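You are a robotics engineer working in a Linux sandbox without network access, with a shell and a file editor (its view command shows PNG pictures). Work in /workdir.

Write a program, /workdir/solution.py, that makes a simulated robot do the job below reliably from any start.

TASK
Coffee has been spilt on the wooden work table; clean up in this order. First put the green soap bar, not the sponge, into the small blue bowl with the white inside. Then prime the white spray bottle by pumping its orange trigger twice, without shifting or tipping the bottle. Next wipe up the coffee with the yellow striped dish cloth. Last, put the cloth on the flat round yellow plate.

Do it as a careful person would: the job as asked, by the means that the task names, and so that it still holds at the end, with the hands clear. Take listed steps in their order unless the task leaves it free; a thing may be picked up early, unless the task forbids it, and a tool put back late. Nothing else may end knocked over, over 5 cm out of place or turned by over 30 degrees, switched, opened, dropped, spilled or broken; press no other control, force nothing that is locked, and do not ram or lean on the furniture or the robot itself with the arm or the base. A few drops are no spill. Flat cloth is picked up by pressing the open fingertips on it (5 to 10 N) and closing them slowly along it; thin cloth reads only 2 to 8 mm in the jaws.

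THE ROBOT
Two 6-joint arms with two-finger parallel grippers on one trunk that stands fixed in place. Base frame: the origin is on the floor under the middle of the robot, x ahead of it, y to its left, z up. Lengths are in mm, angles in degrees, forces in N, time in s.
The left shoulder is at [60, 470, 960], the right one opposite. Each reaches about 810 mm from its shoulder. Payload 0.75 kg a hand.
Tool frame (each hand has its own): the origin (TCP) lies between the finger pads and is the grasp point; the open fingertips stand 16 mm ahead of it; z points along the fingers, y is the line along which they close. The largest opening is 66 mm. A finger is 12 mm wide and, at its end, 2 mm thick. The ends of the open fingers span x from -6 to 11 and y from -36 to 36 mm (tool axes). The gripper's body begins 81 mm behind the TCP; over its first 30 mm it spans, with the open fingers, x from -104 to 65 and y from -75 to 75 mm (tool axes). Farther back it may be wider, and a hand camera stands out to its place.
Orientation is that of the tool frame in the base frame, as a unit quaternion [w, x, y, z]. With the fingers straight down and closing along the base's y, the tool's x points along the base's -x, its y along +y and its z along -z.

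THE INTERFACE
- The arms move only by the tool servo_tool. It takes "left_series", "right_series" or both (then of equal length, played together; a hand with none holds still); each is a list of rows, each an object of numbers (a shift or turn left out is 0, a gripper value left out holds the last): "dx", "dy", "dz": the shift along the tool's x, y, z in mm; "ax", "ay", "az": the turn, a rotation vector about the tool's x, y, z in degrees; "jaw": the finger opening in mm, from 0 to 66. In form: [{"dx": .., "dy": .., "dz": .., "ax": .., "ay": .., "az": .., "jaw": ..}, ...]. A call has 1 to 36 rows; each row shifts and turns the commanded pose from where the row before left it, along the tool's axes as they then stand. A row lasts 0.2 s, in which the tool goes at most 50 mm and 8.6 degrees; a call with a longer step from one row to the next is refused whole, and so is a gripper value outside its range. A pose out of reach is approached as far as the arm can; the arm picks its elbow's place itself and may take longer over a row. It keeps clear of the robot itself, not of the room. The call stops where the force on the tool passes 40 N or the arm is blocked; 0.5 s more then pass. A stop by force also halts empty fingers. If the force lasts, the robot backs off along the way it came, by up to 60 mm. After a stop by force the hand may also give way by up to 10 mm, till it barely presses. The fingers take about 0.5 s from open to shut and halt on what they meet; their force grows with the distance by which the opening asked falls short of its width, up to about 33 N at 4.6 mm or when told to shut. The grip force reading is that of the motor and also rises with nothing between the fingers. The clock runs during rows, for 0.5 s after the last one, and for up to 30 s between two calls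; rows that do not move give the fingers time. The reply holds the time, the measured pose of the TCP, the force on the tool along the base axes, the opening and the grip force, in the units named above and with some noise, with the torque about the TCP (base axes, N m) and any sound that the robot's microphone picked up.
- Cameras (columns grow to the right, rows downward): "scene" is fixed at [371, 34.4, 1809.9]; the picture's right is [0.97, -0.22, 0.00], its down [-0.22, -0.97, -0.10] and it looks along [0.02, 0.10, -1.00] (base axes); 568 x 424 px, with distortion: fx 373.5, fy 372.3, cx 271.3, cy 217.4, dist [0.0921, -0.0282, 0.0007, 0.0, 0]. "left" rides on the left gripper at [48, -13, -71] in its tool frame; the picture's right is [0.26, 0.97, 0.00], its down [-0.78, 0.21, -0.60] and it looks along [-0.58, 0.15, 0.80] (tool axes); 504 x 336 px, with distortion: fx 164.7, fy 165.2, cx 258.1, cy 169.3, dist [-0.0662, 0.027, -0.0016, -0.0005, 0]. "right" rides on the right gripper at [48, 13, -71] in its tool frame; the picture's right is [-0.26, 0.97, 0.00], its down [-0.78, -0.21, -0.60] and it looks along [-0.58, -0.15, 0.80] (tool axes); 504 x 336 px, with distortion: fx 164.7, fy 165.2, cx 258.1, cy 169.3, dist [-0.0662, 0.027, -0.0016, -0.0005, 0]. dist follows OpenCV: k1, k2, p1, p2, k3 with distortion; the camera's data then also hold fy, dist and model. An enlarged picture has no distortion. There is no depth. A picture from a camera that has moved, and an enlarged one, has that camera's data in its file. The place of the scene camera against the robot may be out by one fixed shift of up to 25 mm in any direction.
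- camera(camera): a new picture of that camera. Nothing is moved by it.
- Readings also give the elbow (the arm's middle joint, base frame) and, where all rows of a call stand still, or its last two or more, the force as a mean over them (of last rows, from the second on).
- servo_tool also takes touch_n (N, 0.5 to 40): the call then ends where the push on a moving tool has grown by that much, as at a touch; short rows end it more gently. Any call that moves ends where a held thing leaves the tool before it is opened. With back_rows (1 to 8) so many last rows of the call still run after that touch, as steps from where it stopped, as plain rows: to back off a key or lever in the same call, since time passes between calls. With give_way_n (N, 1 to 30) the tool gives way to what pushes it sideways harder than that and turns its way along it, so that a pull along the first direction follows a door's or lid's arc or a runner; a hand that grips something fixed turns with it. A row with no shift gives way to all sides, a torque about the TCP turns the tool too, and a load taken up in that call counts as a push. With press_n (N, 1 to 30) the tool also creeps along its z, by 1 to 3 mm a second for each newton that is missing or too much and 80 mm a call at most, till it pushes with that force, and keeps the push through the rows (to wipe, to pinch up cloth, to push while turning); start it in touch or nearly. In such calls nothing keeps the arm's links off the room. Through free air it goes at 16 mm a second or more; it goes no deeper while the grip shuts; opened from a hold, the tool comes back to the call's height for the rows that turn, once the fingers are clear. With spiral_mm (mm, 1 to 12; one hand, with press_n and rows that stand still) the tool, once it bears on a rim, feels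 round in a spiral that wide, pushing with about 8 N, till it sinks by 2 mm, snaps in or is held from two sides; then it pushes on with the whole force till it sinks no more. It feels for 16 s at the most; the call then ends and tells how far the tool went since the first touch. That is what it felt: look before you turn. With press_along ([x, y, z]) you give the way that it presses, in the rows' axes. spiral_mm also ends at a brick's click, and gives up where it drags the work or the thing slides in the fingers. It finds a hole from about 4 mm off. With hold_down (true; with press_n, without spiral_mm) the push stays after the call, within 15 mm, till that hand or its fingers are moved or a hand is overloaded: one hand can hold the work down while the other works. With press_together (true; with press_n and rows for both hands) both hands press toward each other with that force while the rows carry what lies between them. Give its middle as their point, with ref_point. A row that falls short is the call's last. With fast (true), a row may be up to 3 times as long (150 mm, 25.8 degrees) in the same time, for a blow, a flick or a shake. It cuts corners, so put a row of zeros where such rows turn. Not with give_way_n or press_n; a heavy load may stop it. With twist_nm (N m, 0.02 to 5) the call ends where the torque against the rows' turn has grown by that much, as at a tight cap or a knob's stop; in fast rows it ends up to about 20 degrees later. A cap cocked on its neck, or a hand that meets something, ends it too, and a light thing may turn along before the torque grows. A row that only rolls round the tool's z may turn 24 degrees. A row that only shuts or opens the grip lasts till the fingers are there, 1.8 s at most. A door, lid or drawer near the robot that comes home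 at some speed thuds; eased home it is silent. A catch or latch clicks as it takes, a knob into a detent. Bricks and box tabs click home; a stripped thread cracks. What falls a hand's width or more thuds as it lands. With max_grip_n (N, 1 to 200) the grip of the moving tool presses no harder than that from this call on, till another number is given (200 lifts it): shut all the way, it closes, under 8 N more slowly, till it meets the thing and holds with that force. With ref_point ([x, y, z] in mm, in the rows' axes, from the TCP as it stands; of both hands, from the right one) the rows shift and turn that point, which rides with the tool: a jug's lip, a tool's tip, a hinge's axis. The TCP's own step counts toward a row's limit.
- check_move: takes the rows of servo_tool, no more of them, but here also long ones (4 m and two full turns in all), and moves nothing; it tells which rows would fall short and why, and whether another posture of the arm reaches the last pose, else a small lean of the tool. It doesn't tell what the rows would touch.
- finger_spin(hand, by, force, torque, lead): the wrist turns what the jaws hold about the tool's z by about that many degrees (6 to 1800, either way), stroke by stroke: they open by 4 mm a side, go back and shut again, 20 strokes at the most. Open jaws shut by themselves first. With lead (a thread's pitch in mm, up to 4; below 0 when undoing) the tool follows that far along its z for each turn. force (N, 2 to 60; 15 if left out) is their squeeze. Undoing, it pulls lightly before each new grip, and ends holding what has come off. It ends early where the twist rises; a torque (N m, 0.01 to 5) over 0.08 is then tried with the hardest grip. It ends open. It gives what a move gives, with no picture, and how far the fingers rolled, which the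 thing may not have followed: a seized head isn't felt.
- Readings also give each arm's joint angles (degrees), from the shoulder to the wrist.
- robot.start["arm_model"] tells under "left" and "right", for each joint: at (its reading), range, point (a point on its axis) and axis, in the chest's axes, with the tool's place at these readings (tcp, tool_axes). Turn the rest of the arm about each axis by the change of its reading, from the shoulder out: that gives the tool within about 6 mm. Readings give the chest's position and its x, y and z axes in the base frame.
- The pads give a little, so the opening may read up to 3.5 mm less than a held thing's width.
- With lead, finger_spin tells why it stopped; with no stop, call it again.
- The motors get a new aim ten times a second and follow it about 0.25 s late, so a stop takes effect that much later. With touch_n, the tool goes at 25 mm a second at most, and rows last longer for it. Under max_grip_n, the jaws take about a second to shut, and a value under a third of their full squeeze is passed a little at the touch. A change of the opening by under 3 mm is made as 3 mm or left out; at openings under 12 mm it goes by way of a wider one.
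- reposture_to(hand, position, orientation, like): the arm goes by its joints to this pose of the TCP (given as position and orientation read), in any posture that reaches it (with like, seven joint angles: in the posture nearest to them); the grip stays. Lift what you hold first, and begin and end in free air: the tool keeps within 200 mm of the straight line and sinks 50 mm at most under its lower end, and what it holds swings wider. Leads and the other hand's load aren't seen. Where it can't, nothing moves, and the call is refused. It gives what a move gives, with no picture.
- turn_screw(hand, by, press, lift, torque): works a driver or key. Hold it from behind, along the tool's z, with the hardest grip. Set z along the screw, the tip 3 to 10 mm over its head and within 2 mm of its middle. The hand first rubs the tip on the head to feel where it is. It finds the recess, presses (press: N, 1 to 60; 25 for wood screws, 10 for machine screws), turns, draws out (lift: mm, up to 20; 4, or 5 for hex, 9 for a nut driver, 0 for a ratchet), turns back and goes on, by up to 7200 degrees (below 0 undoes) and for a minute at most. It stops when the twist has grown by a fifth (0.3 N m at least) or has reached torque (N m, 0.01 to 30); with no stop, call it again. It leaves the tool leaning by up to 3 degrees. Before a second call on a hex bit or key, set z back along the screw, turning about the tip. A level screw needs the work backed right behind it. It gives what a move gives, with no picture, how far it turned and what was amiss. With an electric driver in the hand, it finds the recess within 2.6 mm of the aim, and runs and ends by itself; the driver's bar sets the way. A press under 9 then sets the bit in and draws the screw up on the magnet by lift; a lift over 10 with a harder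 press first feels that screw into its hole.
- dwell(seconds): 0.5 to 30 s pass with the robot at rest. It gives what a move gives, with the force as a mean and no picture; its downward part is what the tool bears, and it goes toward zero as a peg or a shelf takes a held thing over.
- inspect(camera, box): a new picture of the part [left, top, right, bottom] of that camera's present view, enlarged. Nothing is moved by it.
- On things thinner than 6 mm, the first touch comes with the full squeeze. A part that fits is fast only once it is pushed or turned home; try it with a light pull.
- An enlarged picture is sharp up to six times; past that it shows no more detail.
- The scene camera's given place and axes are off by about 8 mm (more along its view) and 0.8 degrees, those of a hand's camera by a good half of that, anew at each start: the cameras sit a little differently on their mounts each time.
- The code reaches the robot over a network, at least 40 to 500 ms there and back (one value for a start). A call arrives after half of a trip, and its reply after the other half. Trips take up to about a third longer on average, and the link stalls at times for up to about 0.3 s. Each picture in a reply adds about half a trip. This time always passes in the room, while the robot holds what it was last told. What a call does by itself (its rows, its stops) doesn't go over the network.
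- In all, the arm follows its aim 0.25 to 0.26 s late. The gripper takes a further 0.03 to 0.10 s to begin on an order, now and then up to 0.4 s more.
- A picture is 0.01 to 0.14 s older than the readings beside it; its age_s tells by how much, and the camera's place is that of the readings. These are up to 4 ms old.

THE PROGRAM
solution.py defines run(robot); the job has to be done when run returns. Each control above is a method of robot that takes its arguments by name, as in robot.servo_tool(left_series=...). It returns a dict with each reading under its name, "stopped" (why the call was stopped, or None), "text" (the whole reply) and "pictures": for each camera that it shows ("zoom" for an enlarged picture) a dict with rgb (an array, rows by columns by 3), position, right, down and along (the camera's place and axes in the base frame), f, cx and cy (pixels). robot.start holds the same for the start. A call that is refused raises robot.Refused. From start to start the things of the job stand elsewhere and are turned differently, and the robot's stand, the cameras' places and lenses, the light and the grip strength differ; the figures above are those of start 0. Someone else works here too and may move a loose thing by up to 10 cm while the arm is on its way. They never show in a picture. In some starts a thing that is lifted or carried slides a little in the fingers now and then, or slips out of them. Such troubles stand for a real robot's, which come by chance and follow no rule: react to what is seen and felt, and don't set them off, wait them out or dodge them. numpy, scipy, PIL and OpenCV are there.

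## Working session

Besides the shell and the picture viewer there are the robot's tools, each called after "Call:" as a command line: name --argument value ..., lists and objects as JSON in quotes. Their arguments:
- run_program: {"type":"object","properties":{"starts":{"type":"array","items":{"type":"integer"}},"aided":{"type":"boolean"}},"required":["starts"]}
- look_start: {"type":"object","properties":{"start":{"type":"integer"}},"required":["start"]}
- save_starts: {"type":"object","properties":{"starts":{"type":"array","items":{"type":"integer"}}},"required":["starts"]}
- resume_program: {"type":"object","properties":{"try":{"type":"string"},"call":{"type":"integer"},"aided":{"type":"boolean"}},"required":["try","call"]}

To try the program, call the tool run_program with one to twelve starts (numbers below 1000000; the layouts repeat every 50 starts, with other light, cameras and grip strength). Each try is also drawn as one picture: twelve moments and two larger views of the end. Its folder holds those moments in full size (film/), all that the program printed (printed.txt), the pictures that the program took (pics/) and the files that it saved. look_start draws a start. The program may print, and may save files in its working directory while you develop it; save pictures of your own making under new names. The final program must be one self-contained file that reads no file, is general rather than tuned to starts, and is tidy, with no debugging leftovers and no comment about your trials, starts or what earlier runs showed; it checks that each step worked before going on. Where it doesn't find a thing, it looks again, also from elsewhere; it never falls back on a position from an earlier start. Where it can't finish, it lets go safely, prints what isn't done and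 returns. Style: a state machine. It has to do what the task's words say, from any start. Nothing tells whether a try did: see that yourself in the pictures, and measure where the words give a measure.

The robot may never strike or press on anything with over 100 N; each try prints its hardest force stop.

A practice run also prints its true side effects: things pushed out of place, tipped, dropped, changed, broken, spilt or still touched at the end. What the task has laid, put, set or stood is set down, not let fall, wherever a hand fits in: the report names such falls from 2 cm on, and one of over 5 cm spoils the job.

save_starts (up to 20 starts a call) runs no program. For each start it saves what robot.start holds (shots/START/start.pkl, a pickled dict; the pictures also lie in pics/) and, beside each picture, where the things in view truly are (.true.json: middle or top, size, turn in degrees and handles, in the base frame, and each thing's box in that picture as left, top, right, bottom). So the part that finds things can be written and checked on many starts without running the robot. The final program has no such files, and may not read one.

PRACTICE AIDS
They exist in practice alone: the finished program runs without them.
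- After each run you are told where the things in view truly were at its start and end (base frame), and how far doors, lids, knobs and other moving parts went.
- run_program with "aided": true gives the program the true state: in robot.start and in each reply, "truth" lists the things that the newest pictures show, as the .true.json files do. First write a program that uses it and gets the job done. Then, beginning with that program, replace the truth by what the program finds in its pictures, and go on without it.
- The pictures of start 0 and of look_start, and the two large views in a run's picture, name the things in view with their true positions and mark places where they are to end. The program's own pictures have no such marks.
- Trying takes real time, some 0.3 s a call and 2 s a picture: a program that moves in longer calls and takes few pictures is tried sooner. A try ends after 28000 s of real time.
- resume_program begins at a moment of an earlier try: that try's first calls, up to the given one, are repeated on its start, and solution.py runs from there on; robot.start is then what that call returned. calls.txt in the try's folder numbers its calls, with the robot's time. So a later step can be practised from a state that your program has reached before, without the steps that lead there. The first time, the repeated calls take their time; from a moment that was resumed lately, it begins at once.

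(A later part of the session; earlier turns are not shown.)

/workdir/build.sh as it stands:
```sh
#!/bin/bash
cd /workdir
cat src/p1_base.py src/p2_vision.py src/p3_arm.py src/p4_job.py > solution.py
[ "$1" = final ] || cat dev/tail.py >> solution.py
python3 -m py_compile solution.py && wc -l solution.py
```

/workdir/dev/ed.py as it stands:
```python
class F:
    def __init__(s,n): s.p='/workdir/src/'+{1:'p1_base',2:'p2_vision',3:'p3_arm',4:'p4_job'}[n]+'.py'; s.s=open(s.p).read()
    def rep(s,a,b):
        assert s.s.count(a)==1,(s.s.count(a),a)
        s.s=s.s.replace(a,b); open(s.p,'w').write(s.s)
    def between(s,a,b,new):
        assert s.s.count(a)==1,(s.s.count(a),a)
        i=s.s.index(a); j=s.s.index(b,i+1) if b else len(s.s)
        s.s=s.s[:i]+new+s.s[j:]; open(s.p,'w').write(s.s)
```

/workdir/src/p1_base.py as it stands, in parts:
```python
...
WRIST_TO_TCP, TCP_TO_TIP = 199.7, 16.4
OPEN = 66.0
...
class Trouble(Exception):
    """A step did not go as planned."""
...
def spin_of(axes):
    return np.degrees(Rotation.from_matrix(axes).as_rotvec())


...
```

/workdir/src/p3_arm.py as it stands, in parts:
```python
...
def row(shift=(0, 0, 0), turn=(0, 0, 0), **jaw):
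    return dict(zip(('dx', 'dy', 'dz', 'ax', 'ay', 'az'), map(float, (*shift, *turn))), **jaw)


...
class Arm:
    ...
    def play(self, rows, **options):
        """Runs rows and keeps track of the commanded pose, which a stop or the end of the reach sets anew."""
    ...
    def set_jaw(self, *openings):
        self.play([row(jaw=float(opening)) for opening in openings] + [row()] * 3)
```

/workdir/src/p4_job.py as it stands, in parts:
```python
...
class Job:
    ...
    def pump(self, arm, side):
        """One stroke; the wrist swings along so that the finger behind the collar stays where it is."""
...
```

Call:
resume_program --try "runs/023_start18" --call 49 --aided true

```text
start 18: the program ran to its end; ended at 126 s after 26 calls; force stops 0; side effects: spray trigger is still touched; picture: runs/024_start18/film.png
truly, at the start (base frame, mm): olive oil soap bar middle [470.0, 370.0, 884.0], turned -90.0 degrees; grater bowl top [423.0, 189.0, 867.0], turned 6.0 degrees; spray bottle trigger middle [540.0, 131.0, 1085.0], turned to -0.0 degrees (shut 0.0, open 20.0); dish cloth middle [460.0, -117.0, 862.0], its own corners [[348.0, -67.0, 861.0], [349.0, -68.0, 863.0], [564.0, -63.0, 863.0], [566.0, -61.0, 861.0]], 54% lying open; side plate middle [470.0, 370.0, 869.0], turned -90.0 degrees; small blue bowl middle [423.0, 189.0, 891.0], turned 6.0 degrees; spray bottle middle [540.0, 167.0, 995.0], turned 90.0 degrees; almond middle [415.0, 583.0, 875.0], turned 95.0 degrees; almond middle [422.0, 612.0, 875.0], turned -21.0 degrees; almond dish middle [460.0, 600.0, 877.0], turned 90.0 degrees; almond middle [492.0, 616.0, 875.0], turned 12.0 degrees; almond middle [440.0, 643.0, 875.0], turned -145.0 degrees; almond cracker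 lever middle [740.0, 342.0, 1104.0], turned to -75.0 degrees (shut -75.0, open 3.0); almond middle [479.0, 643.0, 875.0], turned -180.0 degrees; work table right drawer middle [540.0, 145.0, 731.0], slid to 0.0 (shut 0.0, open 340.0); sponge middle [720.0, 190.0, 876.0]
truly, at the end (base frame, mm): olive oil soap bar middle [423.0, 189.0, 914.0], turned -53.0 degrees; grater bowl top [423.0, 189.0, 867.0], turned 6.0 degrees; spray bottle trigger middle [551.0, 123.0, 1085.0], turned to -0.0 degrees (shut 0.0, open 20.0); dish cloth middle [460.0, -117.0, 862.0], its own corners [[348.0, -67.0, 861.0], [349.0, -68.0, 863.0], [564.0, -63.0, 863.0], [566.0, -61.0, 861.0]], 54% lying open; side plate middle [470.0, 370.0, 869.0], turned -90.0 degrees; spray bottle middle [545.0, 159.0, 995.0], turned 100.0 degrees; small blue bowl middle [423.0, 189.0, 891.0], turned 6.0 degrees; sponge middle [720.0, 190.0, 876.0]; citrus press ram middle [740.0, 20.0, 1177.0], slid to -0.0 (shut 0.0, open 75.0); almond cracker lever middle [740.0, 342.0, 1104.0], turned to -75.0 degrees (shut -75.0, open 3.0); tomato jar middle [436.0, -389.0, 902.0], turned -87.0 degrees; work table right drawer middle [540.0, 145.0, 731.0], slid to 0.0 (shut 0.0, open 340.0); citrus press lever middle [693.0, 63.0, 1380.0], turned to -0.0 degrees (shut 0.0, open 100.0)
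truly, parts that move: spray bottle trigger turns from 0 (shut) to 20 (open) degrees: -0 at the start, -0 to 20 on the way, -0 at the end; almond cracker lever turns from -75 (shut) to 3 (open) degrees: -75 at the start, -75 to -75 on the way, -75 at the end; work table right drawer slides from 0 (shut) to 340 (open) mm: 0 at the start, 0 to 0 on the way, 0 at the end; citrus press ram slides from 0 (shut) to 75 (open) mm: -0 at the start, -0 to -0 on the way, -0 at the end; citrus press lever turns from 0 (shut) to 100 (open) degrees: -0 at the start, -0 to -0 on the way, -0 at the end
6.2 200 | 6.0 j47.9 f29.9 click a20.0 T7.0 B-1.0 t1 > T-3.0 B[ 1. -2.] t0 y91.0 | 5.8 j47.6 f30.0 click a20.0 T7.0 B-2.0 t1 > T-4.0 B[ 0. -4.] t1 y92.0
4 200 | 3.8 j47.0 f29.7 click a20.0 T6.0 B-4.0 t1 > T-3.0 B[ 0. -5.] t1 y93.0 | 4.2 j45.8 f31.7 click a20.0 T6.0 B-5.0 t2 > T-4.0 B[ 0. -6.] t1 y95.0
6.2 14 | 4.6 j54.1 f11.1 None a7.6 T9.0 B3.0 t2 > T2.0 B[0. 0.] t1 y96.0 | 5.6 j52.7 f11.6 None a9.4 T10.0 B3.0 t1 > T2.0 B[1. 1.] t0 y98.0
4 14 | 4.0 j54.2 f11.7 None a7.3 T7.0 B2.0 t1 > T0.0 B[0. 0.] t0 y98.0 | 4.0 j53.8 f11.4 None a8.1 T6.0 B2.0 t1 > T1.0 B[1. 0.] t0 y99.0
6.2 8 | 4.6 j58.6 f6.9 None a1.4 T8.0 B5.0 t2 > T1.0 B[1. 1.] t0 y99.0 | 3.7 j59.0 f5.7 None a1.4 T7.0 B5.0 t1 > T2.0 B[1. 2.] t0 y100.0
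```

```bash
cd /workdir && cat src/p1_base.py src/p2_vision.py src/p3_arm.py > solution.py && cat >> solution.py <<'EOF'

def run(robot):
    def T(r):
        d={t['name']:t for t in r['truth']}
        return np.array(d['spray bottle']['centre']), d['spray bottle'].get('tilt'), d['spray bottle']['yaw'], np.array(d['spray bottle trigger']['centre']), d['spray bottle trigger']['now']
    def go(rows,**k): return robot.servo_tool(left_series=rows,**k)
    def swing(distance, jaw, roll=0, down=0):
        return row((-down, -distance, 0), (np.degrees(distance / WRIST_TO_TCP), 0, roll), jaw=jaw)
    def R(r): return Rotation.from_quat(np.roll(r['left_orientation'],-1)).as_matrix()
    r=go([row()]); 
    for total,roll,down in ((7,2,0),(7,4,0),(7,0,4),(7,3,0),(7,6,0),(7,0,0)):
        b0=T(r); p0=np.array(r['left_position']); R0=R(r); out=[]
        for c in range(2):
            s=total/6.2
            r=go([swing(1*s,60),swing(2.2*s,55,roll/4),swing(2.2*s,50,roll/2,down/2),swing(.8*s,45,roll/4,down/2),swing(0,39),row(),row()]); b=T(r)
            out.append(f"| {r['left_position'][1]-p0[1]:.1f} z{r['left_position'][2]-p0[2]:.1f} r{spin_of(R0.T@R(r))[2]:.1f} j{r['left_opening']} {r.get('heard')} T{(b[3]-b0[3])[1]} B{(b[0]-b0[0])[1]} t{b[1]}")
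            r=go([swing(0,48),swing(0,52),swing(-.8*s,56),swing(-2.2*s,60,-roll/4),swing(-2.2*s,66,-roll/4),swing(-1*s,66,-roll/2,-down),row(),row()]); b=T(r)
            out.append(f"> T{(b[3]-b0[3])[1]} B{(b[0]-b0[0])[:2]} t{b[1]} y{b[2]}")
        print(total,roll,down,*out)
        d=-(b[3]-b0[3])[1]
        if abs(d)>0.5: r=go([swing(-d,66),row(),row()])
EOF
```

```text
(no output)
```

Call:
resume_program --try "runs/023_start18" --call 49 --aided true

```text
start 18: the program ran to its end; ended at 136 s after 31 calls; force stops 0; side effects: spray trigger is still touched; picture: runs/025_start18/film.png
truly, at the start (base frame, mm): olive oil soap bar middle [470.0, 370.0, 884.0], turned -90.0 degrees; grater bowl top [423.0, 189.0, 867.0], turned 6.0 degrees; spray bottle trigger middle [540.0, 131.0, 1085.0], turned to -0.0 degrees (shut 0.0, open 20.0); dish cloth middle [460.0, -117.0, 862.0], its own corners [[348.0, -67.0, 861.0], [349.0, -68.0, 863.0], [564.0, -63.0, 863.0], [566.0, -61.0, 861.0]], 54% lying open; side plate middle [470.0, 370.0, 869.0], turned -90.0 degrees; small blue bowl middle [423.0, 189.0, 891.0], turned 6.0 degrees; spray bottle middle [540.0, 167.0, 995.0], turned 90.0 degrees; almond middle [415.0, 583.0, 875.0], turned 95.0 degrees; almond middle [422.0, 612.0, 875.0], turned -21.0 degrees; almond dish middle [460.0, 600.0, 877.0], turned 90.0 degrees; almond middle [492.0, 616.0, 875.0], turned 12.0 degrees; almond middle [440.0, 643.0, 875.0], turned -145.0 degrees; almond cracker lever middle [740.0, 342.0, 1104.0], turned to -75.0 degrees (shut -75.0, open 3.0); almond middle [479.0, 643.0, 875.0], turned -180.0 degrees; work table right drawer middle [540.0, 145.0, 731.0], slid to 0.0 (shut 0.0,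 open 340.0); sponge middle [720.0, 190.0, 876.0]
truly, at the end (base frame, mm): olive oil soap bar middle [423.0, 189.0, 914.0], turned -53.0 degrees; grater bowl top [423.0, 189.0, 867.0], turned 6.0 degrees; spray bottle trigger middle [534.0, 105.0, 1086.0], turned to -0.0 degrees (shut 0.0, open 20.0); dish cloth middle [460.0, -117.0, 862.0], its own corners [[348.0, -67.0, 861.0], [349.0, -68.0, 863.0], [564.0, -63.0, 863.0], [566.0, -61.0, 861.0]], 54% lying open; side plate middle [470.0, 370.0, 869.0], turned -90.0 degrees; spray bottle middle [533.0, 141.0, 995.0], turned 92.0 degrees; small blue bowl middle [423.0, 189.0, 891.0], turned 6.0 degrees; citrus press ram middle [740.0, 20.0, 1177.0], slid to -0.0 (shut 0.0, open 75.0); sponge middle [720.0, 190.0, 876.0]; almond cracker lever middle [740.0, 342.0, 1104.0], turned to -75.0 degrees (shut -75.0, open 3.0); work table right drawer middle [540.0, 145.0, 731.0], slid to 0.0 (shut 0.0, open 340.0); tomato jar middle [436.0, -389.0, 902.0], turned -87.0 degrees; citrus press lever middle [693.0, 63.0, 1380.0], turned to -0.0 degrees (shut 0.0, open 100.0)
truly, parts that move: spray bottle trigger turns from 0 (shut) to 20 (open) degrees: -0 at the start, -0 to 20 on the way, -0 at the end; almond cracker lever turns from -75 (shut) to 3 (open) degrees: -75 at the start, -75 to -75 on the way, -75 at the end; work table right drawer slides from 0 (shut) to 340 (open) mm: 0 at the start, 0 to 0 on the way, 0 at the end; citrus press ram slides from 0 (shut) to 75 (open) mm: -0 at the start, -0 to -0 on the way, -0 at the end; citrus press lever turns from 0 (shut) to 100 (open) degrees: -0 at the start, -0 to -0 on the way, -0 at the end
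7 2 0 | 7.2 z-1.3 r2.7 j47.0 click T8.0 B-1.0 t1 > T-2.0 B[ 1. -1.] t0 y90.0 | 7.1 z-3.2 r2.8 j45.6 click T7.0 B-2.0 t1 > T-4.0 B[ 1. -3.] t0 y90.0
7 4 0 | 6.5 z-2.0 r4.3 j44.9 click T6.0 B-3.0 t1 > T-1.0 B[ 0. -1.] t0 y90.0 | 6.7 z-3.3 r4.0 j44.2 click T6.0 B-4.0 t1 > T-4.0 B[ 0. -4.] t0 y89.0
7 0 4 | 8.8 z-0.7 r0.6 j45.1 click T8.0 B-3.0 t1 > T-5.0 B[-1. -6.] t1 y91.0 | 7.9 z-3.0 r0.6 j44.0 click T7.0 B-4.0 t2 > T-6.0 B[-3. -7.] t1 y89.0
7 3 0 | 7.1 z-0.8 r2.5 j43.4 click T8.0 B-2.0 t1 > T-4.0 B[ 0. -6.] t1 y89.0 | 6.3 z-1.4 r2.7 j43.0 click T7.0 B-3.0 t1 > T-5.0 B[-1. -5.] t0 y90.0
7 6 0 | 5.9 z-1.8 r5.6 j42.6 click T8.0 B-1.0 t0 > T1.0 B[-2.  0.] t0 y90.0 | 5.6 z-2.2 r5.7 j42.6 click T8.0 B-1.0 t0 > T1.0 B[-3.  0.] t0 y90.0
7 0 0 | 6.9 z0.0 r0.8 j43.4 click T9.0 B-1.0 t1 > T-2.0 B[-1. -3.] t1 y91.0 | 6.8 z0.6 r0.2 j43.3 click T10.0 B-1.0 t2 > T-3.0 B[-2. -4.] t1 y92.0
```

```bash
cd /workdir && sed -i 's/in ((7,2,0),(7,4,0),(7,0,4),(7,3,0),(7,6,0),(7,0,0)):/in ((7.5,5,-1),(7.5,5,0),(7.5,7,-1),(7.5,4,-2)):/' solution.py
```

```text
(no output)
```

Call:
resume_program --try "runs/023_start25" --call 72 --aided true

```text
start 25: the program ran to its end; ended at 191 s after 20 calls; force stops 0; side effects: none; picture: runs/026_start25/film.png
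truly, at the start (base frame, mm): olive oil soap bar middle [520.0, 320.0, 884.0], turned -90.0 degrees; grater bowl top [426.0, 91.0, 867.0], turned -179.0 degrees; spray bottle trigger middle [590.0, 81.0, 1085.0], turned to -0.0 degrees (shut 0.0, open 20.0); dish cloth middle [510.0, -167.0, 862.0], its own corners [[398.0, -117.0, 861.0], [399.0, -118.0, 863.0], [614.0, -113.0, 863.0], [616.0, -111.0, 861.0]], 54% lying open; side plate middle [520.0, 320.0, 869.0], turned -90.0 degrees; green olive middle [473.0, 750.0, 876.0], turned 32.0 degrees; green olive middle [493.0, 723.0, 876.0], turned -25.0 degrees; green olive middle [501.0, 763.0, 876.0], turned 83.0 degrees; green olive middle [514.0, 739.0, 876.0], turned -47.0 degrees; olive dish middle [510.0, 750.0, 875.0], turned 90.0 degrees; green olive middle [517.0, 786.0, 876.0], turned -61.0 degrees; green olive middle [540.0, 743.0, 876.0], turned 70.0 degrees; green olive middle [542.0, 770.0, 876.0], turned 102.0 degrees; almond middle [490.0, 593.0, 875.0], turned -145.0 degrees; small blue bowl middle [426.0, 91.0, 891.0], turned -179.0 degrees; almond middle [472.0, 562.0, 875.0], turned -21.0 degrees
truly, at the end (base frame, mm): olive oil soap bar middle [431.0, 82.0, 906.0], turned -64.0 degrees; spray bottle trigger middle [581.0, 78.0, 1085.0], turned to -0.0 degrees (shut 0.0, open 20.0); dish cloth middle [510.0, -167.0, 862.0], its own corners [[398.0, -117.0, 861.0], [399.0, -118.0, 863.0], [614.0, -113.0, 863.0], [616.0, -111.0, 861.0]], 54% lying open; side plate middle [520.0, 320.0, 869.0], turned -90.0 degrees; spray bottle middle [582.0, 115.0, 995.0], turned 90.0 degrees; small blue bowl middle [425.0, 90.0, 891.0], turned -178.0 degrees; sponge middle [770.0, 140.0, 876.0];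 almond cracker lever middle [790.0, 292.0, 1104.0], turned to -75.0 degrees (shut -75.0, open 3.0); work table right drawer middle [590.0, 95.0, 731.0], slid to 0.0 (shut 0.0, open 340.0); tomato jar middle [486.0, -439.0, 902.0], turned -87.0 degrees
truly, parts that move: spray bottle trigger turns from 0 (shut) to 20 (open) degrees: -0 at the start, -0 to 20 on the way, -0 at the end; almond cracker lever turns from -75 (shut) to 3 (open) degrees: -75 at the start, -75 to -75 on the way, -75 at the end; work table right drawer slides from 0 (shut) to 340 (open) mm: 0 at the start, 0 to 0 on the way, 0 at the end
7.5 5 -1 | 8.4 z-2.3 r5.7 j45.8 click T7.0 B-1.0 t1 > T0.0 B[0. 1.] t0 y89.0 | 7.6 z-4.7 r5.6 j44.4 click T6.0 B-2.0 t1 > T-1.0 B[-1.  0.] t0 y88.0
7.5 5 0 | 6.1 z-2.4 r5.0 j43.4 click T5.0 B-4.0 t1 > T-4.0 B[ 0. -5.] t0 y88.0 | 6.1 z-4.3 r4.9 j42.7 click T5.0 B-4.0 t0 > T-3.0 B[ 0. -3.] t0 y88.0
7.5 7 -1 | 7.5 z-3.1 r6.6 j41.6 click T5.0 B-3.0 t0 > T0.0 B[ 0. -1.] t0 y87.0 | 7.3 z-4.1 r6.1 j42.0 click T4.0 B-1.0 t1 > T2.0 B[-6.  1.] t0 y89.0
7.5 4 -2 | 8.7 z-2.1 r3.1 j42.3 click T6.0 B-1.0 t0 > T2.0 B[-1.  1.] t0 y90.0 | 8.0 z-2.8 r3.6 j41.6 click T6.0 B-2.0 t0 > T0.0 B[-1.  0.] t0 y90.0
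```

```bash
cd /workdir && python3 - <<'EOF'
import sys; sys.path.insert(0,'dev')
from ed import F
f=F(4)
f.between("    def pump(self","    def back_out",'''    def pump(self, arm, side):
        """One stroke; the wrist swings and rolls along so that the bottle stays upright where it is."""
        def follow(jaw, swing, roll=0, rise=0):
            return row((rise, -side * swing, 0), (np.degrees(side * swing / WRIST_TO_TCP), 0, side * roll), jaw=jaw)

        reply = arm.play([follow(60, 1.2), follow(55, 2.7, 1.2), follow(50, 2.7, 2.6, 0.5), follow(45, 1, 1.2, 0.5),
                          follow(37.5, 0), row(), row()])
        pumped = 'click' in str(reply.get('heard')) or 40 < arm.opening < 48
        self.pumps += pumped
        arm.play([follow(48, 0), follow(52, 0), follow(56, -1), follow(60, -2.7, -1.2), follow(OPEN, -2.7, -1.2),
                  follow(OPEN, -1.2, -2.6, 1), row(), row()])
        if not pumped:
            raise Trouble('the trigger did not go all the way')

''')
f.rep("""        arm.set_jaw(*np.linspace(62, 0, 16))
""","""        with contextlib.suppress(Trouble):  # a fold that gives way between the fingers ends the call
            arm.set_jaw(*np.linspace(62, 0, 16))
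        arm.set_jaw(0)
""")
f=F(1)
f.rep("import copy\n","import contextlib\nimport copy\n")
EOF
./build.sh
```

```text
1089 solution.py
```

Call:
run_program --starts '[2,3,6,7,8,10,13,14,16,19,20,21]' --aided true

```text
start 2: the program did not end by itself; ended at 16 s after 8 calls; force stops 0; side effects: none; picture: runs/027_start2/film.png
truly, at the start (base frame, mm): olive oil soap bar middle [520.0, 320.0, 884.0], turned -90.0 degrees; grater bowl top [429.0, 152.0, 867.0], turned 0.0 degrees; spray bottle trigger middle [590.0, 81.0, 1085.0], turned to -0.0 degrees (shut 0.0, open 20.0); dish cloth middle [510.0, -167.0, 862.0], its own corners [[398.0, -117.0, 861.0], [399.0, -118.0, 863.0], [614.0, -113.0, 863.0], [616.0, -111.0, 861.0]], 54% lying open; side plate middle [520.0, 320.0, 869.0], turned -90.0 degrees; green olive middle [473.0, 750.0, 876.0], turned 32.0 degrees; green olive middle [493.0, 723.0, 876.0], turned -25.0 degrees; green olive middle [501.0, 763.0, 876.0], turned 83.0 degrees; green olive middle [514.0, 739.0, 876.0], turned -47.0 degrees; olive dish middle [510.0, 750.0, 875.0], turned 90.0 degrees; green olive middle [517.0, 786.0, 876.0], turned -61.0 degrees; small blue bowl middle [429.0, 152.0, 891.0], turned 0.0 degrees; green olive middle [540.0, 743.0, 876.0], turned 70.0 degrees; green olive middle [542.0, 770.0, 876.0], turned 102.0 degrees; almond middle [490.0, 593.0, 875.0], turned -145.0 degrees; almond middle [472.0, 562.0, 875.0], turned -21.0 degrees
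truly, at the end (base frame, mm): olive oil soap bar middle [520.0, 320.0, 884.0], turned -90.0 degrees; grater bowl top [429.0, 152.0, 867.0], turned 0.0 degrees; spray bottle trigger middle [590.0, 81.0, 1085.0], turned to -0.0 degrees (shut 0.0, open 20.0); dish cloth middle [510.0, -167.0, 862.0], its own corners [[398.0, -117.0, 861.0], [399.0, -118.0, 863.0], [614.0, -113.0, 863.0], [616.0, -111.0, 861.0]], 54% lying open; side plate middle [520.0, 320.0, 869.0], turned -90.0 degrees; almond dish middle [510.0, 550.0, 877.0], turned 90.0 degrees; almond middle [509.0, 559.0, 875.0], turned -54.0 degrees; almond middle [542.0, 566.0, 875.0], turned 12.0 degrees; spray bottle middle [590.0, 117.0, 995.0], turned 90.0 degrees; almond middle [472.0, 562.0, 875.0], turned -21.0 degrees; small blue bowl middle [429.0, 152.0, 891.0], turned 0.0 degrees; almond middle [529.0, 593.0, 875.0], turned -180.0 degrees; almond middle [490.0, 593.0, 875.0], turned -145.0 degrees; almond cracker lever middle [790.0, 292.0, 1104.0], turned to -75.0 degrees (shut -75.0, open 3.0); sponge middle [770.0, 140.0, 876.0]; work table middle drawer middle [590.0, 595.0, 731.0], slid to 0.0 (shut 0.0, open 340.0)
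truly, parts that move: spray bottle trigger turns from 0 (shut) to 20 (open) degrees: -0 at the start, -0 to -0 on the way, -0 at the end; almond cracker lever turns from -75 (shut) to 3 (open) degrees: -75 at the start, -75 to -75 on the way, -75 at the end; work table middle drawer slides from 0 (shut) to 340 (open) mm: 0 at the start, 0 to 0 on the way, 0 at the end

start 3: the program ran to its end; ended at 243 s after 134 calls; force stops 0; side effects: none; picture: runs/027_start3/film.png
truly, at the start (base frame, mm): olive oil soap bar middle [470.0, 320.0, 884.0], turned -90.0 degrees; grater bowl top [410.0, 131.0, 867.0], turned 172.0 degrees; spray bottle trigger middle [540.0, 81.0, 1085.0], turned to -0.0 degrees (shut 0.0, open 20.0); dish cloth middle [460.0, -167.0, 862.0], its own corners [[348.0, -117.0, 861.0], [349.0, -118.0, 863.0], [564.0, -113.0, 863.0], [566.0, -111.0, 861.0]], 54% lying open; side plate middle [470.0, 320.0, 869.0], turned -90.0 degrees; small blue bowl middle [410.0, 131.0, 891.0], turned 172.0 degrees; spray bottle middle [540.0, 117.0, 995.0], turned 90.0 degrees; almond middle [447.0, 516.0, 875.0], turned 64.0 degrees; almond middle [415.0, 533.0, 875.0], turned 95.0 degrees; almond middle [480.0, 517.0, 875.0], turned 74.0 degrees
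truly, at the end (base frame, mm): olive oil soap bar middle [410.0, 130.0, 913.0], turned -58.0 degrees; grater bowl top [410.0, 131.0, 867.0], turned 171.0 degrees; spray bottle trigger middle [538.0, 81.0, 1085.0], turned to -0.0 degrees (shut 0.0, open 20.0); dish cloth middle [434.0, 307.0, 882.0], its own corners [[417.0, 297.0, 871.0], [416.0, 260.0, 880.0], [425.0, 369.0, 877.0], [417.0, 365.0, 876.0]], 18% lying open; side plate middle [470.0, 320.0, 869.0], turned -90.0 degrees; small blue bowl middle [410.0, 131.0, 891.0], turned 171.0 degrees; tomato jar middle [436.0, -439.0, 902.0], turned -87.0 degrees; spray bottle middle [540.0, 118.0, 995.0], turned 87.0 degrees; almond middle [415.0, 533.0, 875.0], turned 95.0 degrees; almond middle [447.0, 516.0, 875.0], turned 64.0 degrees; almond middle [422.0, 562.0, 875.0], turned -21.0 degrees; almond middle [480.0, 517.0, 875.0], turned 74.0 degrees
truly, parts that move: spray bottle trigger turns from 0 (shut) to 20 (open) degrees: -0 at the start, -0 to 20 on the way, -0 at the end; almond cracker lever turns from -75 (shut) to 3 (open) degrees: -75 at the start, -75 to -75 on the way, -75 at the end; work table right drawer slides from 0 (shut) to 340 (open) mm: 0 at the start, 0 to 0 on the way, 0 at the end; citrus press ram slides from 0 (shut) to 75 (open) mm: -0 at the start, -0 to -0 on the way, -0 at the end; citrus press lever turns from 0 (shut) to 100 (open) degrees: -0 at the start, -0 to -0 on the way, -0 at the end
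All done.

start 6: the program ran to its end; ended at 299 s after 149 calls; force stops 0; side effects: none; picture: runs/027_start6/film.png
truly, at the start (base frame, mm): olive oil soap bar middle [520.0, 320.0, 884.0], turned -90.0 degrees; grater bowl top [440.0, 121.0, 867.0], turned 103.0 degrees; spray bottle trigger middle [590.0, 81.0, 1085.0], turned to -0.0 degrees (shut 0.0, open 20.0); dish cloth middle [510.0, -167.0, 862.0], its own corners [[398.0, -117.0, 861.0], [399.0, -118.0, 863.0], [614.0, -113.0, 863.0], [616.0, -111.0, 861.0]], 54% lying open; side plate middle [520.0, 320.0, 869.0], turned -90.0 degrees; green olive middle [473.0, 750.0, 876.0], turned 32.0 degrees; green olive middle [493.0, 723.0, 876.0], turned -25.0 degrees; green olive middle [501.0, 763.0, 876.0], turned 83.0 degrees; green olive middle [514.0, 739.0, 876.0], turned -47.0 degrees; olive dish middle [510.0, 750.0, 875.0], turned 90.0 degrees; green olive middle [517.0, 786.0, 876.0], turned -61.0 degrees; green olive middle [540.0, 743.0, 876.0], turned 70.0 degrees; small blue bowl middle [440.0, 121.0, 891.0], turned 103.0 degrees; green olive middle [542.0, 770.0, 876.0], turned 102.0 degrees; almond middle [490.0, 593.0, 875.0], turned -145.0 degrees; almond middle [472.0, 562.0, 875.0], turned -21.0 degrees
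truly, at the end (base frame, mm): olive oil soap bar middle [439.0, 120.0, 914.0], turned -54.0 degrees; spray bottle trigger middle [587.0, 81.0, 1085.0], turned to -0.0 degrees (shut 0.0, open 20.0); dish cloth middle [520.0, 320.0, 883.0], its own corners [[561.0, 309.0, 869.0], [471.0, 273.0, 875.0], [483.0, 329.0, 870.0], [507.0, 381.0, 873.0]], 22% lying open; side plate middle [520.0, 320.0, 869.0], turned -90.0 degrees; small blue bowl middle [439.0, 120.0, 891.0], turned 102.0 degrees; tomato jar middle [486.0, -439.0, 902.0], turned -87.0 degrees
truly, parts that move: spray bottle trigger turns from 0 (shut) to 20 (open) degrees: -0 at the start, -0 to 20 on the way, -0 at the end; almond cracker lever turns from -75 (shut) to 3 (open) degrees: -75 at the start, -75 to -75 on the way, -75 at the end; work table right drawer slides from 0 (shut) to 340 (open) mm: 0 at the start, 0 to 0 on the way, 0 at the end; citrus press ram slides from 0 (shut) to 75 (open) mm: -0 at the start, -0 to -0 on the way, -0 at the end; citrus press lever turns from 0 (shut) to 100 (open) degrees: -0 at the start, -0 to -0 on the way, -0 at the end
put_soap: stopped in row 4 (left hand): the held thing left the tool; the commanded pose is now the measured one
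All done.

start 7: the program ran to its end; ended at 223 s after 125 calls; force stops 0; side effects: none; picture: runs/027_start7/film.png
truly, at the start (base frame, mm): olive oil soap bar middle [520.0, 320.0, 884.0], turned -90.0 degrees; grater bowl top [433.0, 139.0, 867.0], turned -75.0 degrees; spray bottle trigger middle [590.0, 81.0, 1085.0], turned to -0.0 degrees (shut 0.0, open 20.0); dish cloth middle [510.0, -167.0, 862.0], its own corners [[398.0, -117.0, 861.0], [399.0, -118.0, 863.0], [614.0, -113.0, 863.0], [616.0, -111.0, 861.0]], 54% lying open; side plate middle [520.0, 320.0, 869.0], turned -90.0 degrees; small blue bowl middle [433.0, 139.0, 891.0], turned -75.0 degrees; spray bottle middle [590.0, 117.0, 995.0], turned 90.0 degrees
truly, at the end (base frame, mm): olive oil soap bar middle [432.0, 142.0, 911.0], turned -55.0 degrees; grater bowl top [431.0, 143.0, 867.0], turned -71.0 degrees; spray bottle trigger middle [588.0, 82.0, 1085.0], turned to -0.0 degrees (shut 0.0, open 20.0); dish cloth middle [515.0, 314.0, 881.0], its own corners [[493.0, 264.0, 871.0], [510.0, 248.0, 880.0], [457.0, 335.0, 873.0], [487.0, 337.0, 871.0]], 23% lying open; side plate middle [520.0, 320.0, 869.0], turned -90.0 degrees; small blue bowl middle [431.0, 143.0, 891.0], turned -71.0 degrees; almond middle [465.0, 533.0, 875.0], turned 95.0 degrees; spray bottle middle [588.0, 119.0, 995.0], turned 90.0 degrees; almond middle [497.0, 516.0, 875.0], turned 64.0 degrees
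truly, parts that move: spray bottle trigger turns from 0 (shut) to 20 (open) degrees: -0 at the start, -0 to 20 on the way, -0 at the end; almond cracker lever turns from -75 (shut) to 3 (open) degrees: -75 at the start, -75 to -75 on the way, -75 at the end; work table right drawer slides from 0 (shut) to 340 (open) mm: 0 at the start, 0 to 0 on the way, 0 at the end; citrus press ram slides from 0 (shut) to 75 (open) mm: -0 at the start, -0 to -0 on the way, -0 at the end; citrus press lever turns from 0 (shut) to 100 (open) degrees: -0 at the start, -0 to -0 on the way, -0 at the end
All done.

start 8: the program ran to its end; ended at 236 s after 152 calls; force stops 0; side effects: none; picture: runs/027_start8/film.png
truly, at the start (base frame, mm): olive oil soap bar middle [470.0, 270.0, 884.0], turned -90.0 degrees; grater bowl top [409.0, 58.0, 867.0], turned -173.0 degrees; spray bottle trigger middle [540.0, 31.0, 1085.0], turned to -0.0 degrees (shut 0.0, open 20.0); dish cloth middle [460.0, -217.0, 862.0], its own corners [[348.0, -167.0, 861.0], [349.0, -168.0, 863.0], [564.0, -163.0, 863.0], [566.0, -161.0, 861.0]], 54% lying open; side plate middle [470.0, 270.0, 869.0], turned -90.0 degrees; small blue bowl middle [409.0, 58.0, 891.0], turned -173.0 degrees; spray bottle middle [540.0, 67.0, 995.0], turned 90.0 degrees; almond middle [447.0, 466.0, 875.0], turned 64.0 degrees; almond middle [415.0, 483.0, 875.0], turned 95.0 degrees; almond middle [480.0, 467.0, 875.0], turned 74.0 degrees; almond middle [422.0, 512.0, 875.0], turned -21.0 degrees; almond dish middle [460.0, 500.0, 877.0], turned 90.0 degrees; almond middle [459.0, 509.0, 875.0], turned -54.0 degrees; almond cracker lever middle [740.0, 242.0, 1104.0], turned to -75.0 degrees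 (shut -75.0, open 3.0); almond middle [492.0, 516.0, 875.0], turned 12.0 degrees; work table right drawer middle [540.0, 45.0, 731.0], slid to 0.0 (shut 0.0, open 340.0)
truly, at the end (base frame, mm): olive oil soap bar middle [413.0, 56.0, 908.0], turned -64.0 degrees; spray bottle trigger middle [537.0, 30.0, 1085.0], turned to -0.0 degrees (shut 0.0, open 20.0); dish cloth middle [483.0, 282.0, 883.0], its own corners [[482.0, 265.0, 869.0], [488.0, 235.0, 873.0], [417.0, 293.0, 871.0], [440.0, 305.0, 869.0]], 22% lying open; side plate middle [470.0, 270.0, 869.0], turned -90.0 degrees; small blue bowl middle [413.0, 56.0, 891.0], turned -173.0 degrees; almond middle [415.0, 483.0, 875.0], turned 95.0 degrees; almond middle [447.0, 466.0, 875.0], turned 64.0 degrees; almond middle [422.0, 512.0, 875.0], turned -21.0 degrees; almond middle [480.0, 467.0, 875.0], turned 74.0 degrees; spray bottle middle [539.0, 66.0, 995.0], turned 87.0 degrees; almond dish middle [460.0, 500.0, 877.0], turned 90.0 degrees; almond middle [459.0, 509.0, 875.0], turned -54.0 degrees; almond middle [440.0, 543.0, 875.0], turned -145.0 degrees; almond middle [492.0, 516.0, 875.0], turned 12.0 degrees
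truly, parts that move: spray bottle trigger turns from 0 (shut) to 20 (open) degrees: -0 at the start, -0 to 20 on the way, -0 at the end; almond cracker lever turns from -75 (shut) to 3 (open) degrees: -75 at the start, -75 to -75 on the way, -75 at the end; work table right drawer slides from 0 (shut) to 340 (open) mm: 0 at the start, 0 to 0 on the way, 0 at the end; citrus press ram slides from 0 (shut) to 75 (open) mm: -0 at the start, -0 to -0 on the way, -0 at the end; citrus press lever turns from 0 (shut) to 100 (open) degrees: -0 at the start, -0 to -0 on the way, -0 at the end
put_soap: stopped in row 4 (left hand): the held thing left the tool; the commanded pose is now the measured one
All done.

start 10: the program ran to its end; ended at 264 s after 133 calls; force stops 0; side effects: none; picture: runs/027_start10/film.png
truly, at the start (base frame, mm): olive oil soap bar middle [520.0, 370.0, 884.0], turned -90.0 degrees; grater bowl top [474.0, 161.0, 867.0], turned -11.0 degrees; spray bottle trigger middle [590.0, 131.0, 1085.0], turned to -0.0 degrees (shut 0.0, open 20.0); dish cloth middle [510.0, -117.0, 862.0], its own corners [[398.0, -67.0, 861.0], [399.0, -68.0, 863.0], [614.0, -63.0, 863.0], [616.0, -61.0, 861.0]], 54% lying open; side plate middle [520.0, 370.0, 869.0], turned -90.0 degrees; small blue bowl middle [474.0, 161.0, 891.0], turned -11.0 degrees; spray bottle middle [590.0, 167.0, 995.0], turned 90.0 degrees; almond middle [497.0, 566.0, 875.0], turned 64.0 degrees; almond middle [465.0, 583.0, 875.0], turned 95.0 degrees; almond middle [530.0, 568.0, 875.0], turned 74.0 degrees; almond middle [472.0, 612.0, 875.0], turned -21.0 degrees
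truly, at the end (base frame, mm): olive oil soap bar middle [476.0, 160.0, 909.0], turned -51.0 degrees; spray bottle trigger middle [592.0, 128.0, 1085.0], turned to -0.0 degrees (shut 0.0, open 20.0); dish cloth middle [503.0, 361.0, 883.0], its own corners [[483.0, 309.0, 874.0], [489.0, 292.0, 880.0], [459.0, 419.0, 880.0], [470.0, 433.0, 879.0]], 19% lying open; side plate middle [520.0, 370.0, 869.0], turned -90.0 degrees; small blue bowl middle [476.0, 160.0, 891.0], turned -13.0 degrees; tomato jar middle [486.0, -389.0, 902.0], turned -87.0 degrees; spray bottle middle [591.0, 165.0, 995.0], turned 93.0 degrees
truly, parts that move: spray bottle trigger turns from 0 (shut) to 20 (open) degrees: -0 at the start, -0 to 20 on the way, -0 at the end; work table right drawer slides from 0 (shut) to 340 (open) mm: 0 at the start, 0 to 0 on the way, 0 at the end; almond cracker lever turns from -75 (shut) to 3 (open) degrees: -75 at the start, -75 to -75 on the way, -75 at the end; citrus press ram slides from 0 (shut) to 75 (open) mm: -0 at the start, -0 to -0 on the way, -0 at the end; clock pendulum turns from -14 (shut) to 14 (open) degrees: 0 at the start, 0 to 0 on the way, 0 at the end
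All done.

start 13: the program ran to its end; ended at 304 s after 179 calls; force stops 0; side effects: none; picture: runs/027_start13/film.png
truly, at the start (base frame, mm): olive oil soap bar middle [470.0, 320.0, 884.0], turned -90.0 degrees; grater bowl top [416.0, 121.0, 867.0], turned 94.0 degrees; spray bottle trigger middle [540.0, 81.0, 1085.0], turned to -0.0 degrees (shut 0.0, open 20.0); dish cloth middle [460.0, -167.0, 862.0], its own corners [[348.0, -117.0, 861.0], [349.0, -118.0, 863.0], [564.0, -113.0, 863.0], [566.0, -111.0, 861.0]], 54% lying open; side plate middle [470.0, 320.0, 869.0], turned -90.0 degrees; small blue bowl middle [416.0, 121.0, 891.0], turned 94.0 degrees; spray bottle middle [540.0, 117.0, 995.0], turned 90.0 degrees; almond middle [447.0, 516.0, 875.0], turned 64.0 degrees; almond middle [415.0, 533.0, 875.0], turned 95.0 degrees; almond middle [480.0, 517.0, 875.0], turned 74.0 degrees; almond middle [422.0, 562.0, 875.0], turned -21.0 degrees; almond dish middle [460.0, 550.0, 877.0], turned 90.0 degrees; almond middle [459.0, 559.0, 875.0], turned -54.0 degrees; almond middle [492.0, 566.0, 875.0], turned 12.0 degrees; almond cracker lever middle [740.0, 292.0, 1104.0], turned to -75.0 degrees (shut -75.0, open 3.0); almond middle [440.0, 593.0, 875.0], turned -145.0 degrees
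truly, at the end (base frame, mm): olive oil soap bar middle [418.0, 122.0, 911.0], turned -58.0 degrees; spray bottle trigger middle [539.0, 78.0, 1085.0], turned to -0.0 degrees (shut 0.0, open 20.0); dish cloth middle [473.0, 332.0, 881.0], its own corners [[423.0, 269.0, 875.0], [446.0, 227.0, 880.0], [425.0, 413.0, 883.0], [451.0, 377.0, 871.0]], 31% lying open; side plate middle [470.0, 320.0, 869.0], turned -90.0 degrees; small blue bowl middle [417.0, 121.0, 891.0], turned 91.0 degrees; tomato jar middle [436.0, -439.0, 902.0], turned -87.0 degrees; spray bottle middle [541.0, 115.0, 995.0], turned 88.0 degrees; almond middle [447.0, 516.0, 875.0], turned 64.0 degrees; almond middle [480.0, 517.0, 875.0], turned 74.0 degrees
truly, parts that move: spray bottle trigger turns from 0 (shut) to 20 (open) degrees: -0 at the start, -0 to 20 on the way, -0 at the end; almond cracker lever turns from -75 (shut) to 3 (open) degrees: -75 at the start, -75 to -75 on the way, -75 at the end; work table right drawer slides from 0 (shut) to 340 (open) mm: 0 at the start, 0 to 0 on the way, 0 at the end; citrus press ram slides from 0 (shut) to 75 (open) mm: -0 at the start, -0 to -0 on the way, -0 at the end; citrus press lever turns from 0 (shut) to 100 (open) degrees: -0 at the start, -0 to -0 on the way, -0 at the end; clock pendulum turns from -14 (shut) to 14 (open) degrees: 0 at the start, 0 to 0 on the way, 0 at the end
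hand_over: the top of the cloth is not to be seen
All done.

start 14: the program ran to its end; ended at 260 s after 132 calls; force stops 0; side effects: none; picture: runs/027_start14/film.png
truly, at the start (base frame, mm): olive oil soap bar middle [470.0, 320.0, 884.0], turned -90.0 degrees; grater bowl top [379.0, 121.0, 867.0], turned 178.0 degrees; spray bottle trigger middle [540.0, 81.0, 1085.0], turned to -0.0 degrees (shut 0.0, open 20.0); dish cloth middle [460.0, -167.0, 862.0], its own corners [[348.0, -117.0, 861.0], [349.0, -118.0, 863.0], [564.0, -113.0, 863.0], [566.0, -111.0, 861.0]], 54% lying open; side plate middle [470.0, 320.0, 869.0], turned -90.0 degrees; small blue bowl middle [379.0, 121.0, 891.0], turned 178.0 degrees; spray bottle middle [540.0, 117.0, 995.0], turned 90.0 degrees; work table right drawer middle [540.0, 95.0, 731.0], slid to 0.0 (shut 0.0, open 340.0); almond middle [447.0, 516.0, 875.0], turned 64.0 degrees; almond middle [415.0, 533.0, 875.0], turned 95.0 degrees; almond middle [480.0, 517.0, 875.0], turned 74.0 degrees; almond cracker lever middle [740.0, 292.0, 1104.0], turned to -75.0 degrees (shut -75.0, open 3.0)
truly, at the end (base frame, mm): olive oil soap bar middle [381.0, 121.0, 911.0], turned -65.0 degrees; spray bottle trigger middle [538.0, 81.0, 1085.0], turned to -0.0 degrees (shut 0.0, open 20.0); dish cloth middle [474.0, 322.0, 883.0], its own corners [[467.0, 278.0, 869.0], [475.0, 250.0, 877.0], [417.0, 370.0, 879.0], [426.0, 365.0, 873.0]], 24% lying open; side plate middle [470.0, 320.0, 869.0], turned -90.0 degrees; small blue bowl middle [379.0, 121.0, 891.0], turned 178.0 degrees; tomato jar middle [436.0, -439.0, 902.0], turned -87.0 degrees; spray bottle middle [539.0, 117.0, 995.0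], turned 88.0 degrees; almond middle [415.0, 533.0, 875.0], turned 95.0 degrees; almond middle [447.0, 516.0, 875.0], turned 64.0 degrees; almond middle [422.0, 562.0, 875.0], turned -21.0 degrees; almond middle [480.0, 517.0, 875.0], turned 74.0 degrees
truly, parts that move: spray bottle trigger turns from 0 (shut) to 20 (open) degrees: -0 at the start, -0 to 20 on the way, -0 at the end; work table right drawer slides from 0 (shut) to 340 (open) mm: 0 at the start, 0 to 0 on the way, 0 at the end; almond cracker lever turns from -75 (shut) to 3 (open) degrees: -75 at the start, -75 to -75 on the way, -75 at the end; citrus press ram slides from 0 (shut) to 75 (open) mm: -0 at the start, -0 to -0 on the way, -0 at the end
All done.

start 16: the program did not end by itself; ended at 39 s after 22 calls; force stops 0; side effects: olive oil soap bar is still touched; picture: runs/027_start16/film.png
truly, at the start (base frame, mm): olive oil soap bar middle [470.0, 320.0, 884.0], turned -90.0 degrees; grater bowl top [397.0, 114.0, 867.0], turned -76.0 degrees; spray bottle trigger middle [540.0, 81.0, 1085.0], turned to -0.0 degrees (shut 0.0, open 20.0); dish cloth middle [460.0, -167.0, 862.0], its own corners [[348.0, -117.0, 861.0], [349.0, -118.0, 863.0], [564.0, -113.0, 863.0], [566.0, -111.0, 861.0]], 54% lying open; side plate middle [470.0, 320.0, 869.0], turned -90.0 degrees; small blue bowl middle [397.0, 114.0, 891.0], turned -76.0 degrees; spray bottle middle [540.0, 117.0, 995.0], turned 90.0 degrees; almond middle [447.0, 516.0, 875.0], turned 64.0 degrees; almond middle [415.0, 533.0, 875.0], turned 95.0 degrees; almond middle [480.0, 518.0, 875.0], turned 74.0 degrees; almond dish middle [460.0, 550.0, 877.0], turned 90.0 degrees; almond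 middle [422.0, 562.0, 875.0], turned -21.0 degrees; almond middle [459.0, 559.0, 875.0], turned -54.0 degrees; almond cracker lever middle [740.0, 292.0, 1104.0], turned to -75.0 degrees (shut -75.0, open 3.0); almond middle [492.0, 566.0, 875.0], turned 12.0 degrees; almond middle [440.0, 593.0, 875.0], turned -145.0 degrees
truly, at the end (base frame, mm): olive oil soap bar middle [397.0, 117.0, 975.0], turned -60.0 degrees; spray bottle trigger middle [540.0, 81.0, 1085.0], turned to -0.0 degrees (shut 0.0, open 20.0); dish cloth middle [460.0, -167.0, 862.0], its own corners [[348.0, -117.0, 861.0], [349.0, -118.0, 863.0], [564.0, -113.0, 863.0], [566.0, -111.0, 861.0]], 54% lying open; side plate middle [470.0, 320.0, 869.0], turned -90.0 degrees; small blue bowl middle [397.0, 114.0, 891.0], turned -76.0 degrees; spray bottle middle [540.0, 117.0, 995.0], turned 90.0 degrees; work table right drawer middle [540.0, 95.0, 731.0], slid to 0.0 (shut 0.0, open 340.0); sponge middle [720.0, 140.0, 876.0]; tomato jar middle [436.0, -439.0, 902.0], turned -87.0 degrees; almond cracker lever middle [740.0, 292.0, 1104.0], turned to -75.0 degrees (shut -75.0, open 3.0); citrus press ram middle [740.0, -30.0, 1177.0], slid to -0.0 (shut 0.0, open 75.0)
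truly, parts that move: spray bottle trigger turns from 0 (shut) to 20 (open) degrees: -0 at the start, -0 to -0 on the way, -0 at the end; almond cracker lever turns from -75 (shut) to 3 (open) degrees: -75 at the start, -75 to -75 on the way, -75 at the end; work table right drawer slides from 0 (shut) to 340 (open) mm: 0 at the start, 0 to 0 on the way, 0 at the end; citrus press ram slides from 0 (shut) to 75 (open) mm: -0 at the start, -0 to -0 on the way, -0 at the end

start 19: the program ran to its end; ended at 209 s after 131 calls; force stops 0; side effects: none; picture: runs/027_start19/film.png
truly, at the start (base frame, mm): olive oil soap bar middle [520.0, 370.0, 884.0], turned -90.0 degrees; grater bowl top [437.0, 176.0, 867.0], turned -95.0 degrees; spray bottle trigger middle [590.0, 131.0, 1085.0], turned to -0.0 degrees (shut 0.0, open 20.0); dish cloth middle [510.0, -117.0, 862.0], its own corners [[398.0, -67.0, 861.0], [399.0, -68.0, 863.0], [614.0, -63.0, 863.0], [616.0, -61.0, 861.0]], 54% lying open; side plate middle [520.0, 370.0, 869.0], turned -90.0 degrees; small blue bowl middle [437.0, 176.0, 891.0], turned -95.0 degrees; spray bottle middle [590.0, 167.0, 995.0], turned 90.0 degrees
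truly, at the end (base frame, mm): olive oil soap bar middle [438.0, 180.0, 910.0], turned -49.0 degrees; grater bowl top [436.0, 178.0, 867.0], turned -91.0 degrees; spray bottle trigger middle [588.0, 127.0, 1085.0], turned to -0.0 degrees (shut 0.0, open 20.0); dish cloth middle [501.0, 355.0, 882.0], its own corners [[520.0, 340.0, 869.0], [507.0, 284.0, 886.0], [459.0, 420.0, 880.0], [487.0, 410.0, 869.0]], 24% lying open; side plate middle [520.0, 370.0, 869.0], turned -90.0 degrees; small blue bowl middle [436.0, 178.0, 891.0], turned -91.0 degrees; tomato jar middle [486.0, -389.0, 902.0], turned -87.0 degrees; spray bottle middle [589.0, 164.0, 995.0], turned 88.0 degrees
truly, parts that move: spray bottle trigger turns from 0 (shut) to 20 (open) degrees: -0 at the start, -0 to 20 on the way, -0 at the end; almond cracker lever turns from -75 (shut) to 3 (open) degrees: -75 at the start, -75 to -75 on the way, -75 at the end; work table right drawer slides from 0 (shut) to 340 (open) mm: 0 at the start, 0 to 0 on the way, 0 at the end; citrus press ram slides from 0 (shut) to 75 (open) mm: -0 at the start, -0 to -0 on the way, -0 at the end; citrus press lever turns from 0 (shut) to 100 (open) degrees: -0 at the start, -0 to -0 on the way, -0 at the end; clock pendulum turns from -14 (shut) to 14 (open) degrees: 0 at the start, 0 to 0 on the way, 0 at the end
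All done.

start 20: the program ran to its end; ended at 313 s after 200 calls; force stops 0; side effects: none; picture: runs/027_start20/film.png
truly, at the start (base frame, mm): olive oil soap bar middle [520.0, 320.0, 884.0], turned -90.0 degrees; grater bowl top [428.0, 145.0, 867.0], turned 85.0 degrees; spray bottle trigger middle [590.0, 81.0, 1085.0], turned to -0.0 degrees (shut 0.0, open 20.0); dish cloth middle [510.0, -167.0, 862.0], its own corners [[398.0, -117.0, 861.0], [399.0, -118.0, 863.0], [614.0, -113.0, 863.0], [616.0, -111.0, 861.0]], 54% lying open; side plate middle [520.0, 320.0, 869.0], turned -90.0 degrees; small blue bowl middle [428.0, 145.0, 891.0], turned 85.0 degrees; spray bottle middle [590.0, 117.0, 995.0], turned 90.0 degrees; almond middle [497.0, 516.0, 875.0], turned 64.0 degrees; almond middle [465.0, 533.0, 875.0], turned 95.0 degrees; almond middle [530.0, 517.0, 875.0], turned 74.0 degrees; almond middle [472.0, 562.0, 875.0], turned -21.0 degrees; almond dish middle [510.0, 550.0, 877.0], turned 90.0 degrees; work table right drawer middle [590.0, 95.0, 731.0], slid to 0.0 (shut 0.0, open 340.0); almond middle [542.0, 566.0, 875.0], turned 12.0 degrees; almond cracker lever middle [790.0, 292.0, 1104.0], turned to -75.0 degrees (shut -75.0, open 3.0); almond middle [490.0, 593.0, 875.0], turned -145.0 degrees
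truly, at the end (base frame, mm): olive oil soap bar middle [428.0, 145.0, 908.0], turned -56.0 degrees; grater bowl top [428.0, 144.0, 867.0], turned 87.0 degrees; spray bottle trigger middle [592.0, 84.0, 1085.0], turned to -0.0 degrees (shut 0.0, open 20.0); dish cloth middle [527.0, 342.0, 881.0], its own corners [[511.0, 293.0, 873.0], [556.0, 260.0, 873.0], [519.0, 340.0, 871.0], [512.0, 337.0, 869.0]], 26% lying open; side plate middle [520.0, 320.0, 869.0], turned -90.0 degrees; small blue bowl middle [428.0, 144.0, 891.0], turned 87.0 degrees; tomato jar middle [486.0, -439.0, 902.0], turned -87.0 degrees; spray bottle middle [590.0, 121.0, 995.0], turned 93.0 degrees
truly, parts that move: spray bottle trigger turns from 0 (shut) to 20 (open) degrees: -0 at the start, -0 to 20 on the way, -0 at the end; work table right drawer slides from 0 (shut) to 340 (open) mm: 0 at the start, 0 to 0 on the way, 0 at the end; almond cracker lever turns from -75 (shut) to 3 (open) degrees: -75 at the start, -75 to -75 on the way, -75 at the end; work table middle drawer slides from 0 (shut) to 340 (open) mm: 0 at the start, 0 to 0 on the way, 0 at the end; citrus press ram slides from 0 (shut) to 75 (open) mm: -0 at the start, -0 to -0 on the way, -0 at the end; citrus press lever turns from 0 (shut) to 100 (open) degrees: -0 at the start, -0 to -0 on the way, -0 at the end; clock pendulum turns from -14 (shut) to 14 (open) degrees: 0 at the start, 0 to 0 on the way, 0 at the end
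hand_over: the cloth did not get into the left hand
All done.

start 21: the program ran to its end; ended at 246 s after 128 calls; force stops 0; side effects: none; picture: runs/027_start21/film.png
truly, at the start (base frame, mm): olive oil soap bar middle [470.0, 370.0, 884.0], turned -90.0 degrees; grater bowl top [406.0, 169.0, 867.0], turned 20.0 degrees; spray bottle trigger middle [540.0, 131.0, 1085.0], turned to -0.0 degrees (shut 0.0, open 20.0); dish cloth middle [460.0, -117.0, 862.0], its own corners [[348.0, -67.0, 861.0], [349.0, -68.0, 863.0], [564.0, -63.0, 863.0], [566.0, -61.0, 861.0]], 54% lying open; side plate middle [470.0, 370.0, 869.0], turned -90.0 degrees; small blue bowl middle [406.0, 169.0, 891.0], turned 20.0 degrees; spray bottle middle [540.0, 167.0, 995.0], turned 90.0 degrees
truly, at the end (base frame, mm): olive oil soap bar middle [408.0, 166.0, 910.0], turned -54.0 degrees; spray bottle trigger middle [538.0, 130.0, 1085.0], turned to -0.0 degrees (shut 0.0, open 20.0); dish cloth middle [459.0, 372.0, 885.0], its own corners [[437.0, 332.0, 869.0], [450.0, 304.0, 875.0], [395.0, 411.0, 886.0], [406.0, 405.0, 879.0]], 23% lying open; side plate middle [470.0, 370.0, 869.0], turned -90.0 degrees; small blue bowl middle [408.0, 167.0, 891.0], turned 20.0 degrees; tomato jar middle [436.0, -389.0, 902.0], turned -87.0 degrees; spray bottle middle [539.0, 167.0, 995.0], turned 89.0 degrees
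truly, parts that move: spray bottle trigger turns from 0 (shut) to 20 (open) degrees: -0 at the start, -0 to 20 on the way, -0 at the end; almond cracker lever turns from -75 (shut) to 3 (open) degrees: -75 at the start, -75 to -75 on the way, -75 at the end; work table right drawer slides from 0 (shut) to 340 (open) mm: 0 at the start, 0 to 0 on the way, 0 at the end; citrus press ram slides from 0 (shut) to 75 (open) mm: -0 at the start, -0 to -0 on the way, -0 at the end; clock pendulum turns from -14 (shut) to 14 (open) degrees: 0 at the start, 0 to 0 on the way, 0 at the end
All done.
```

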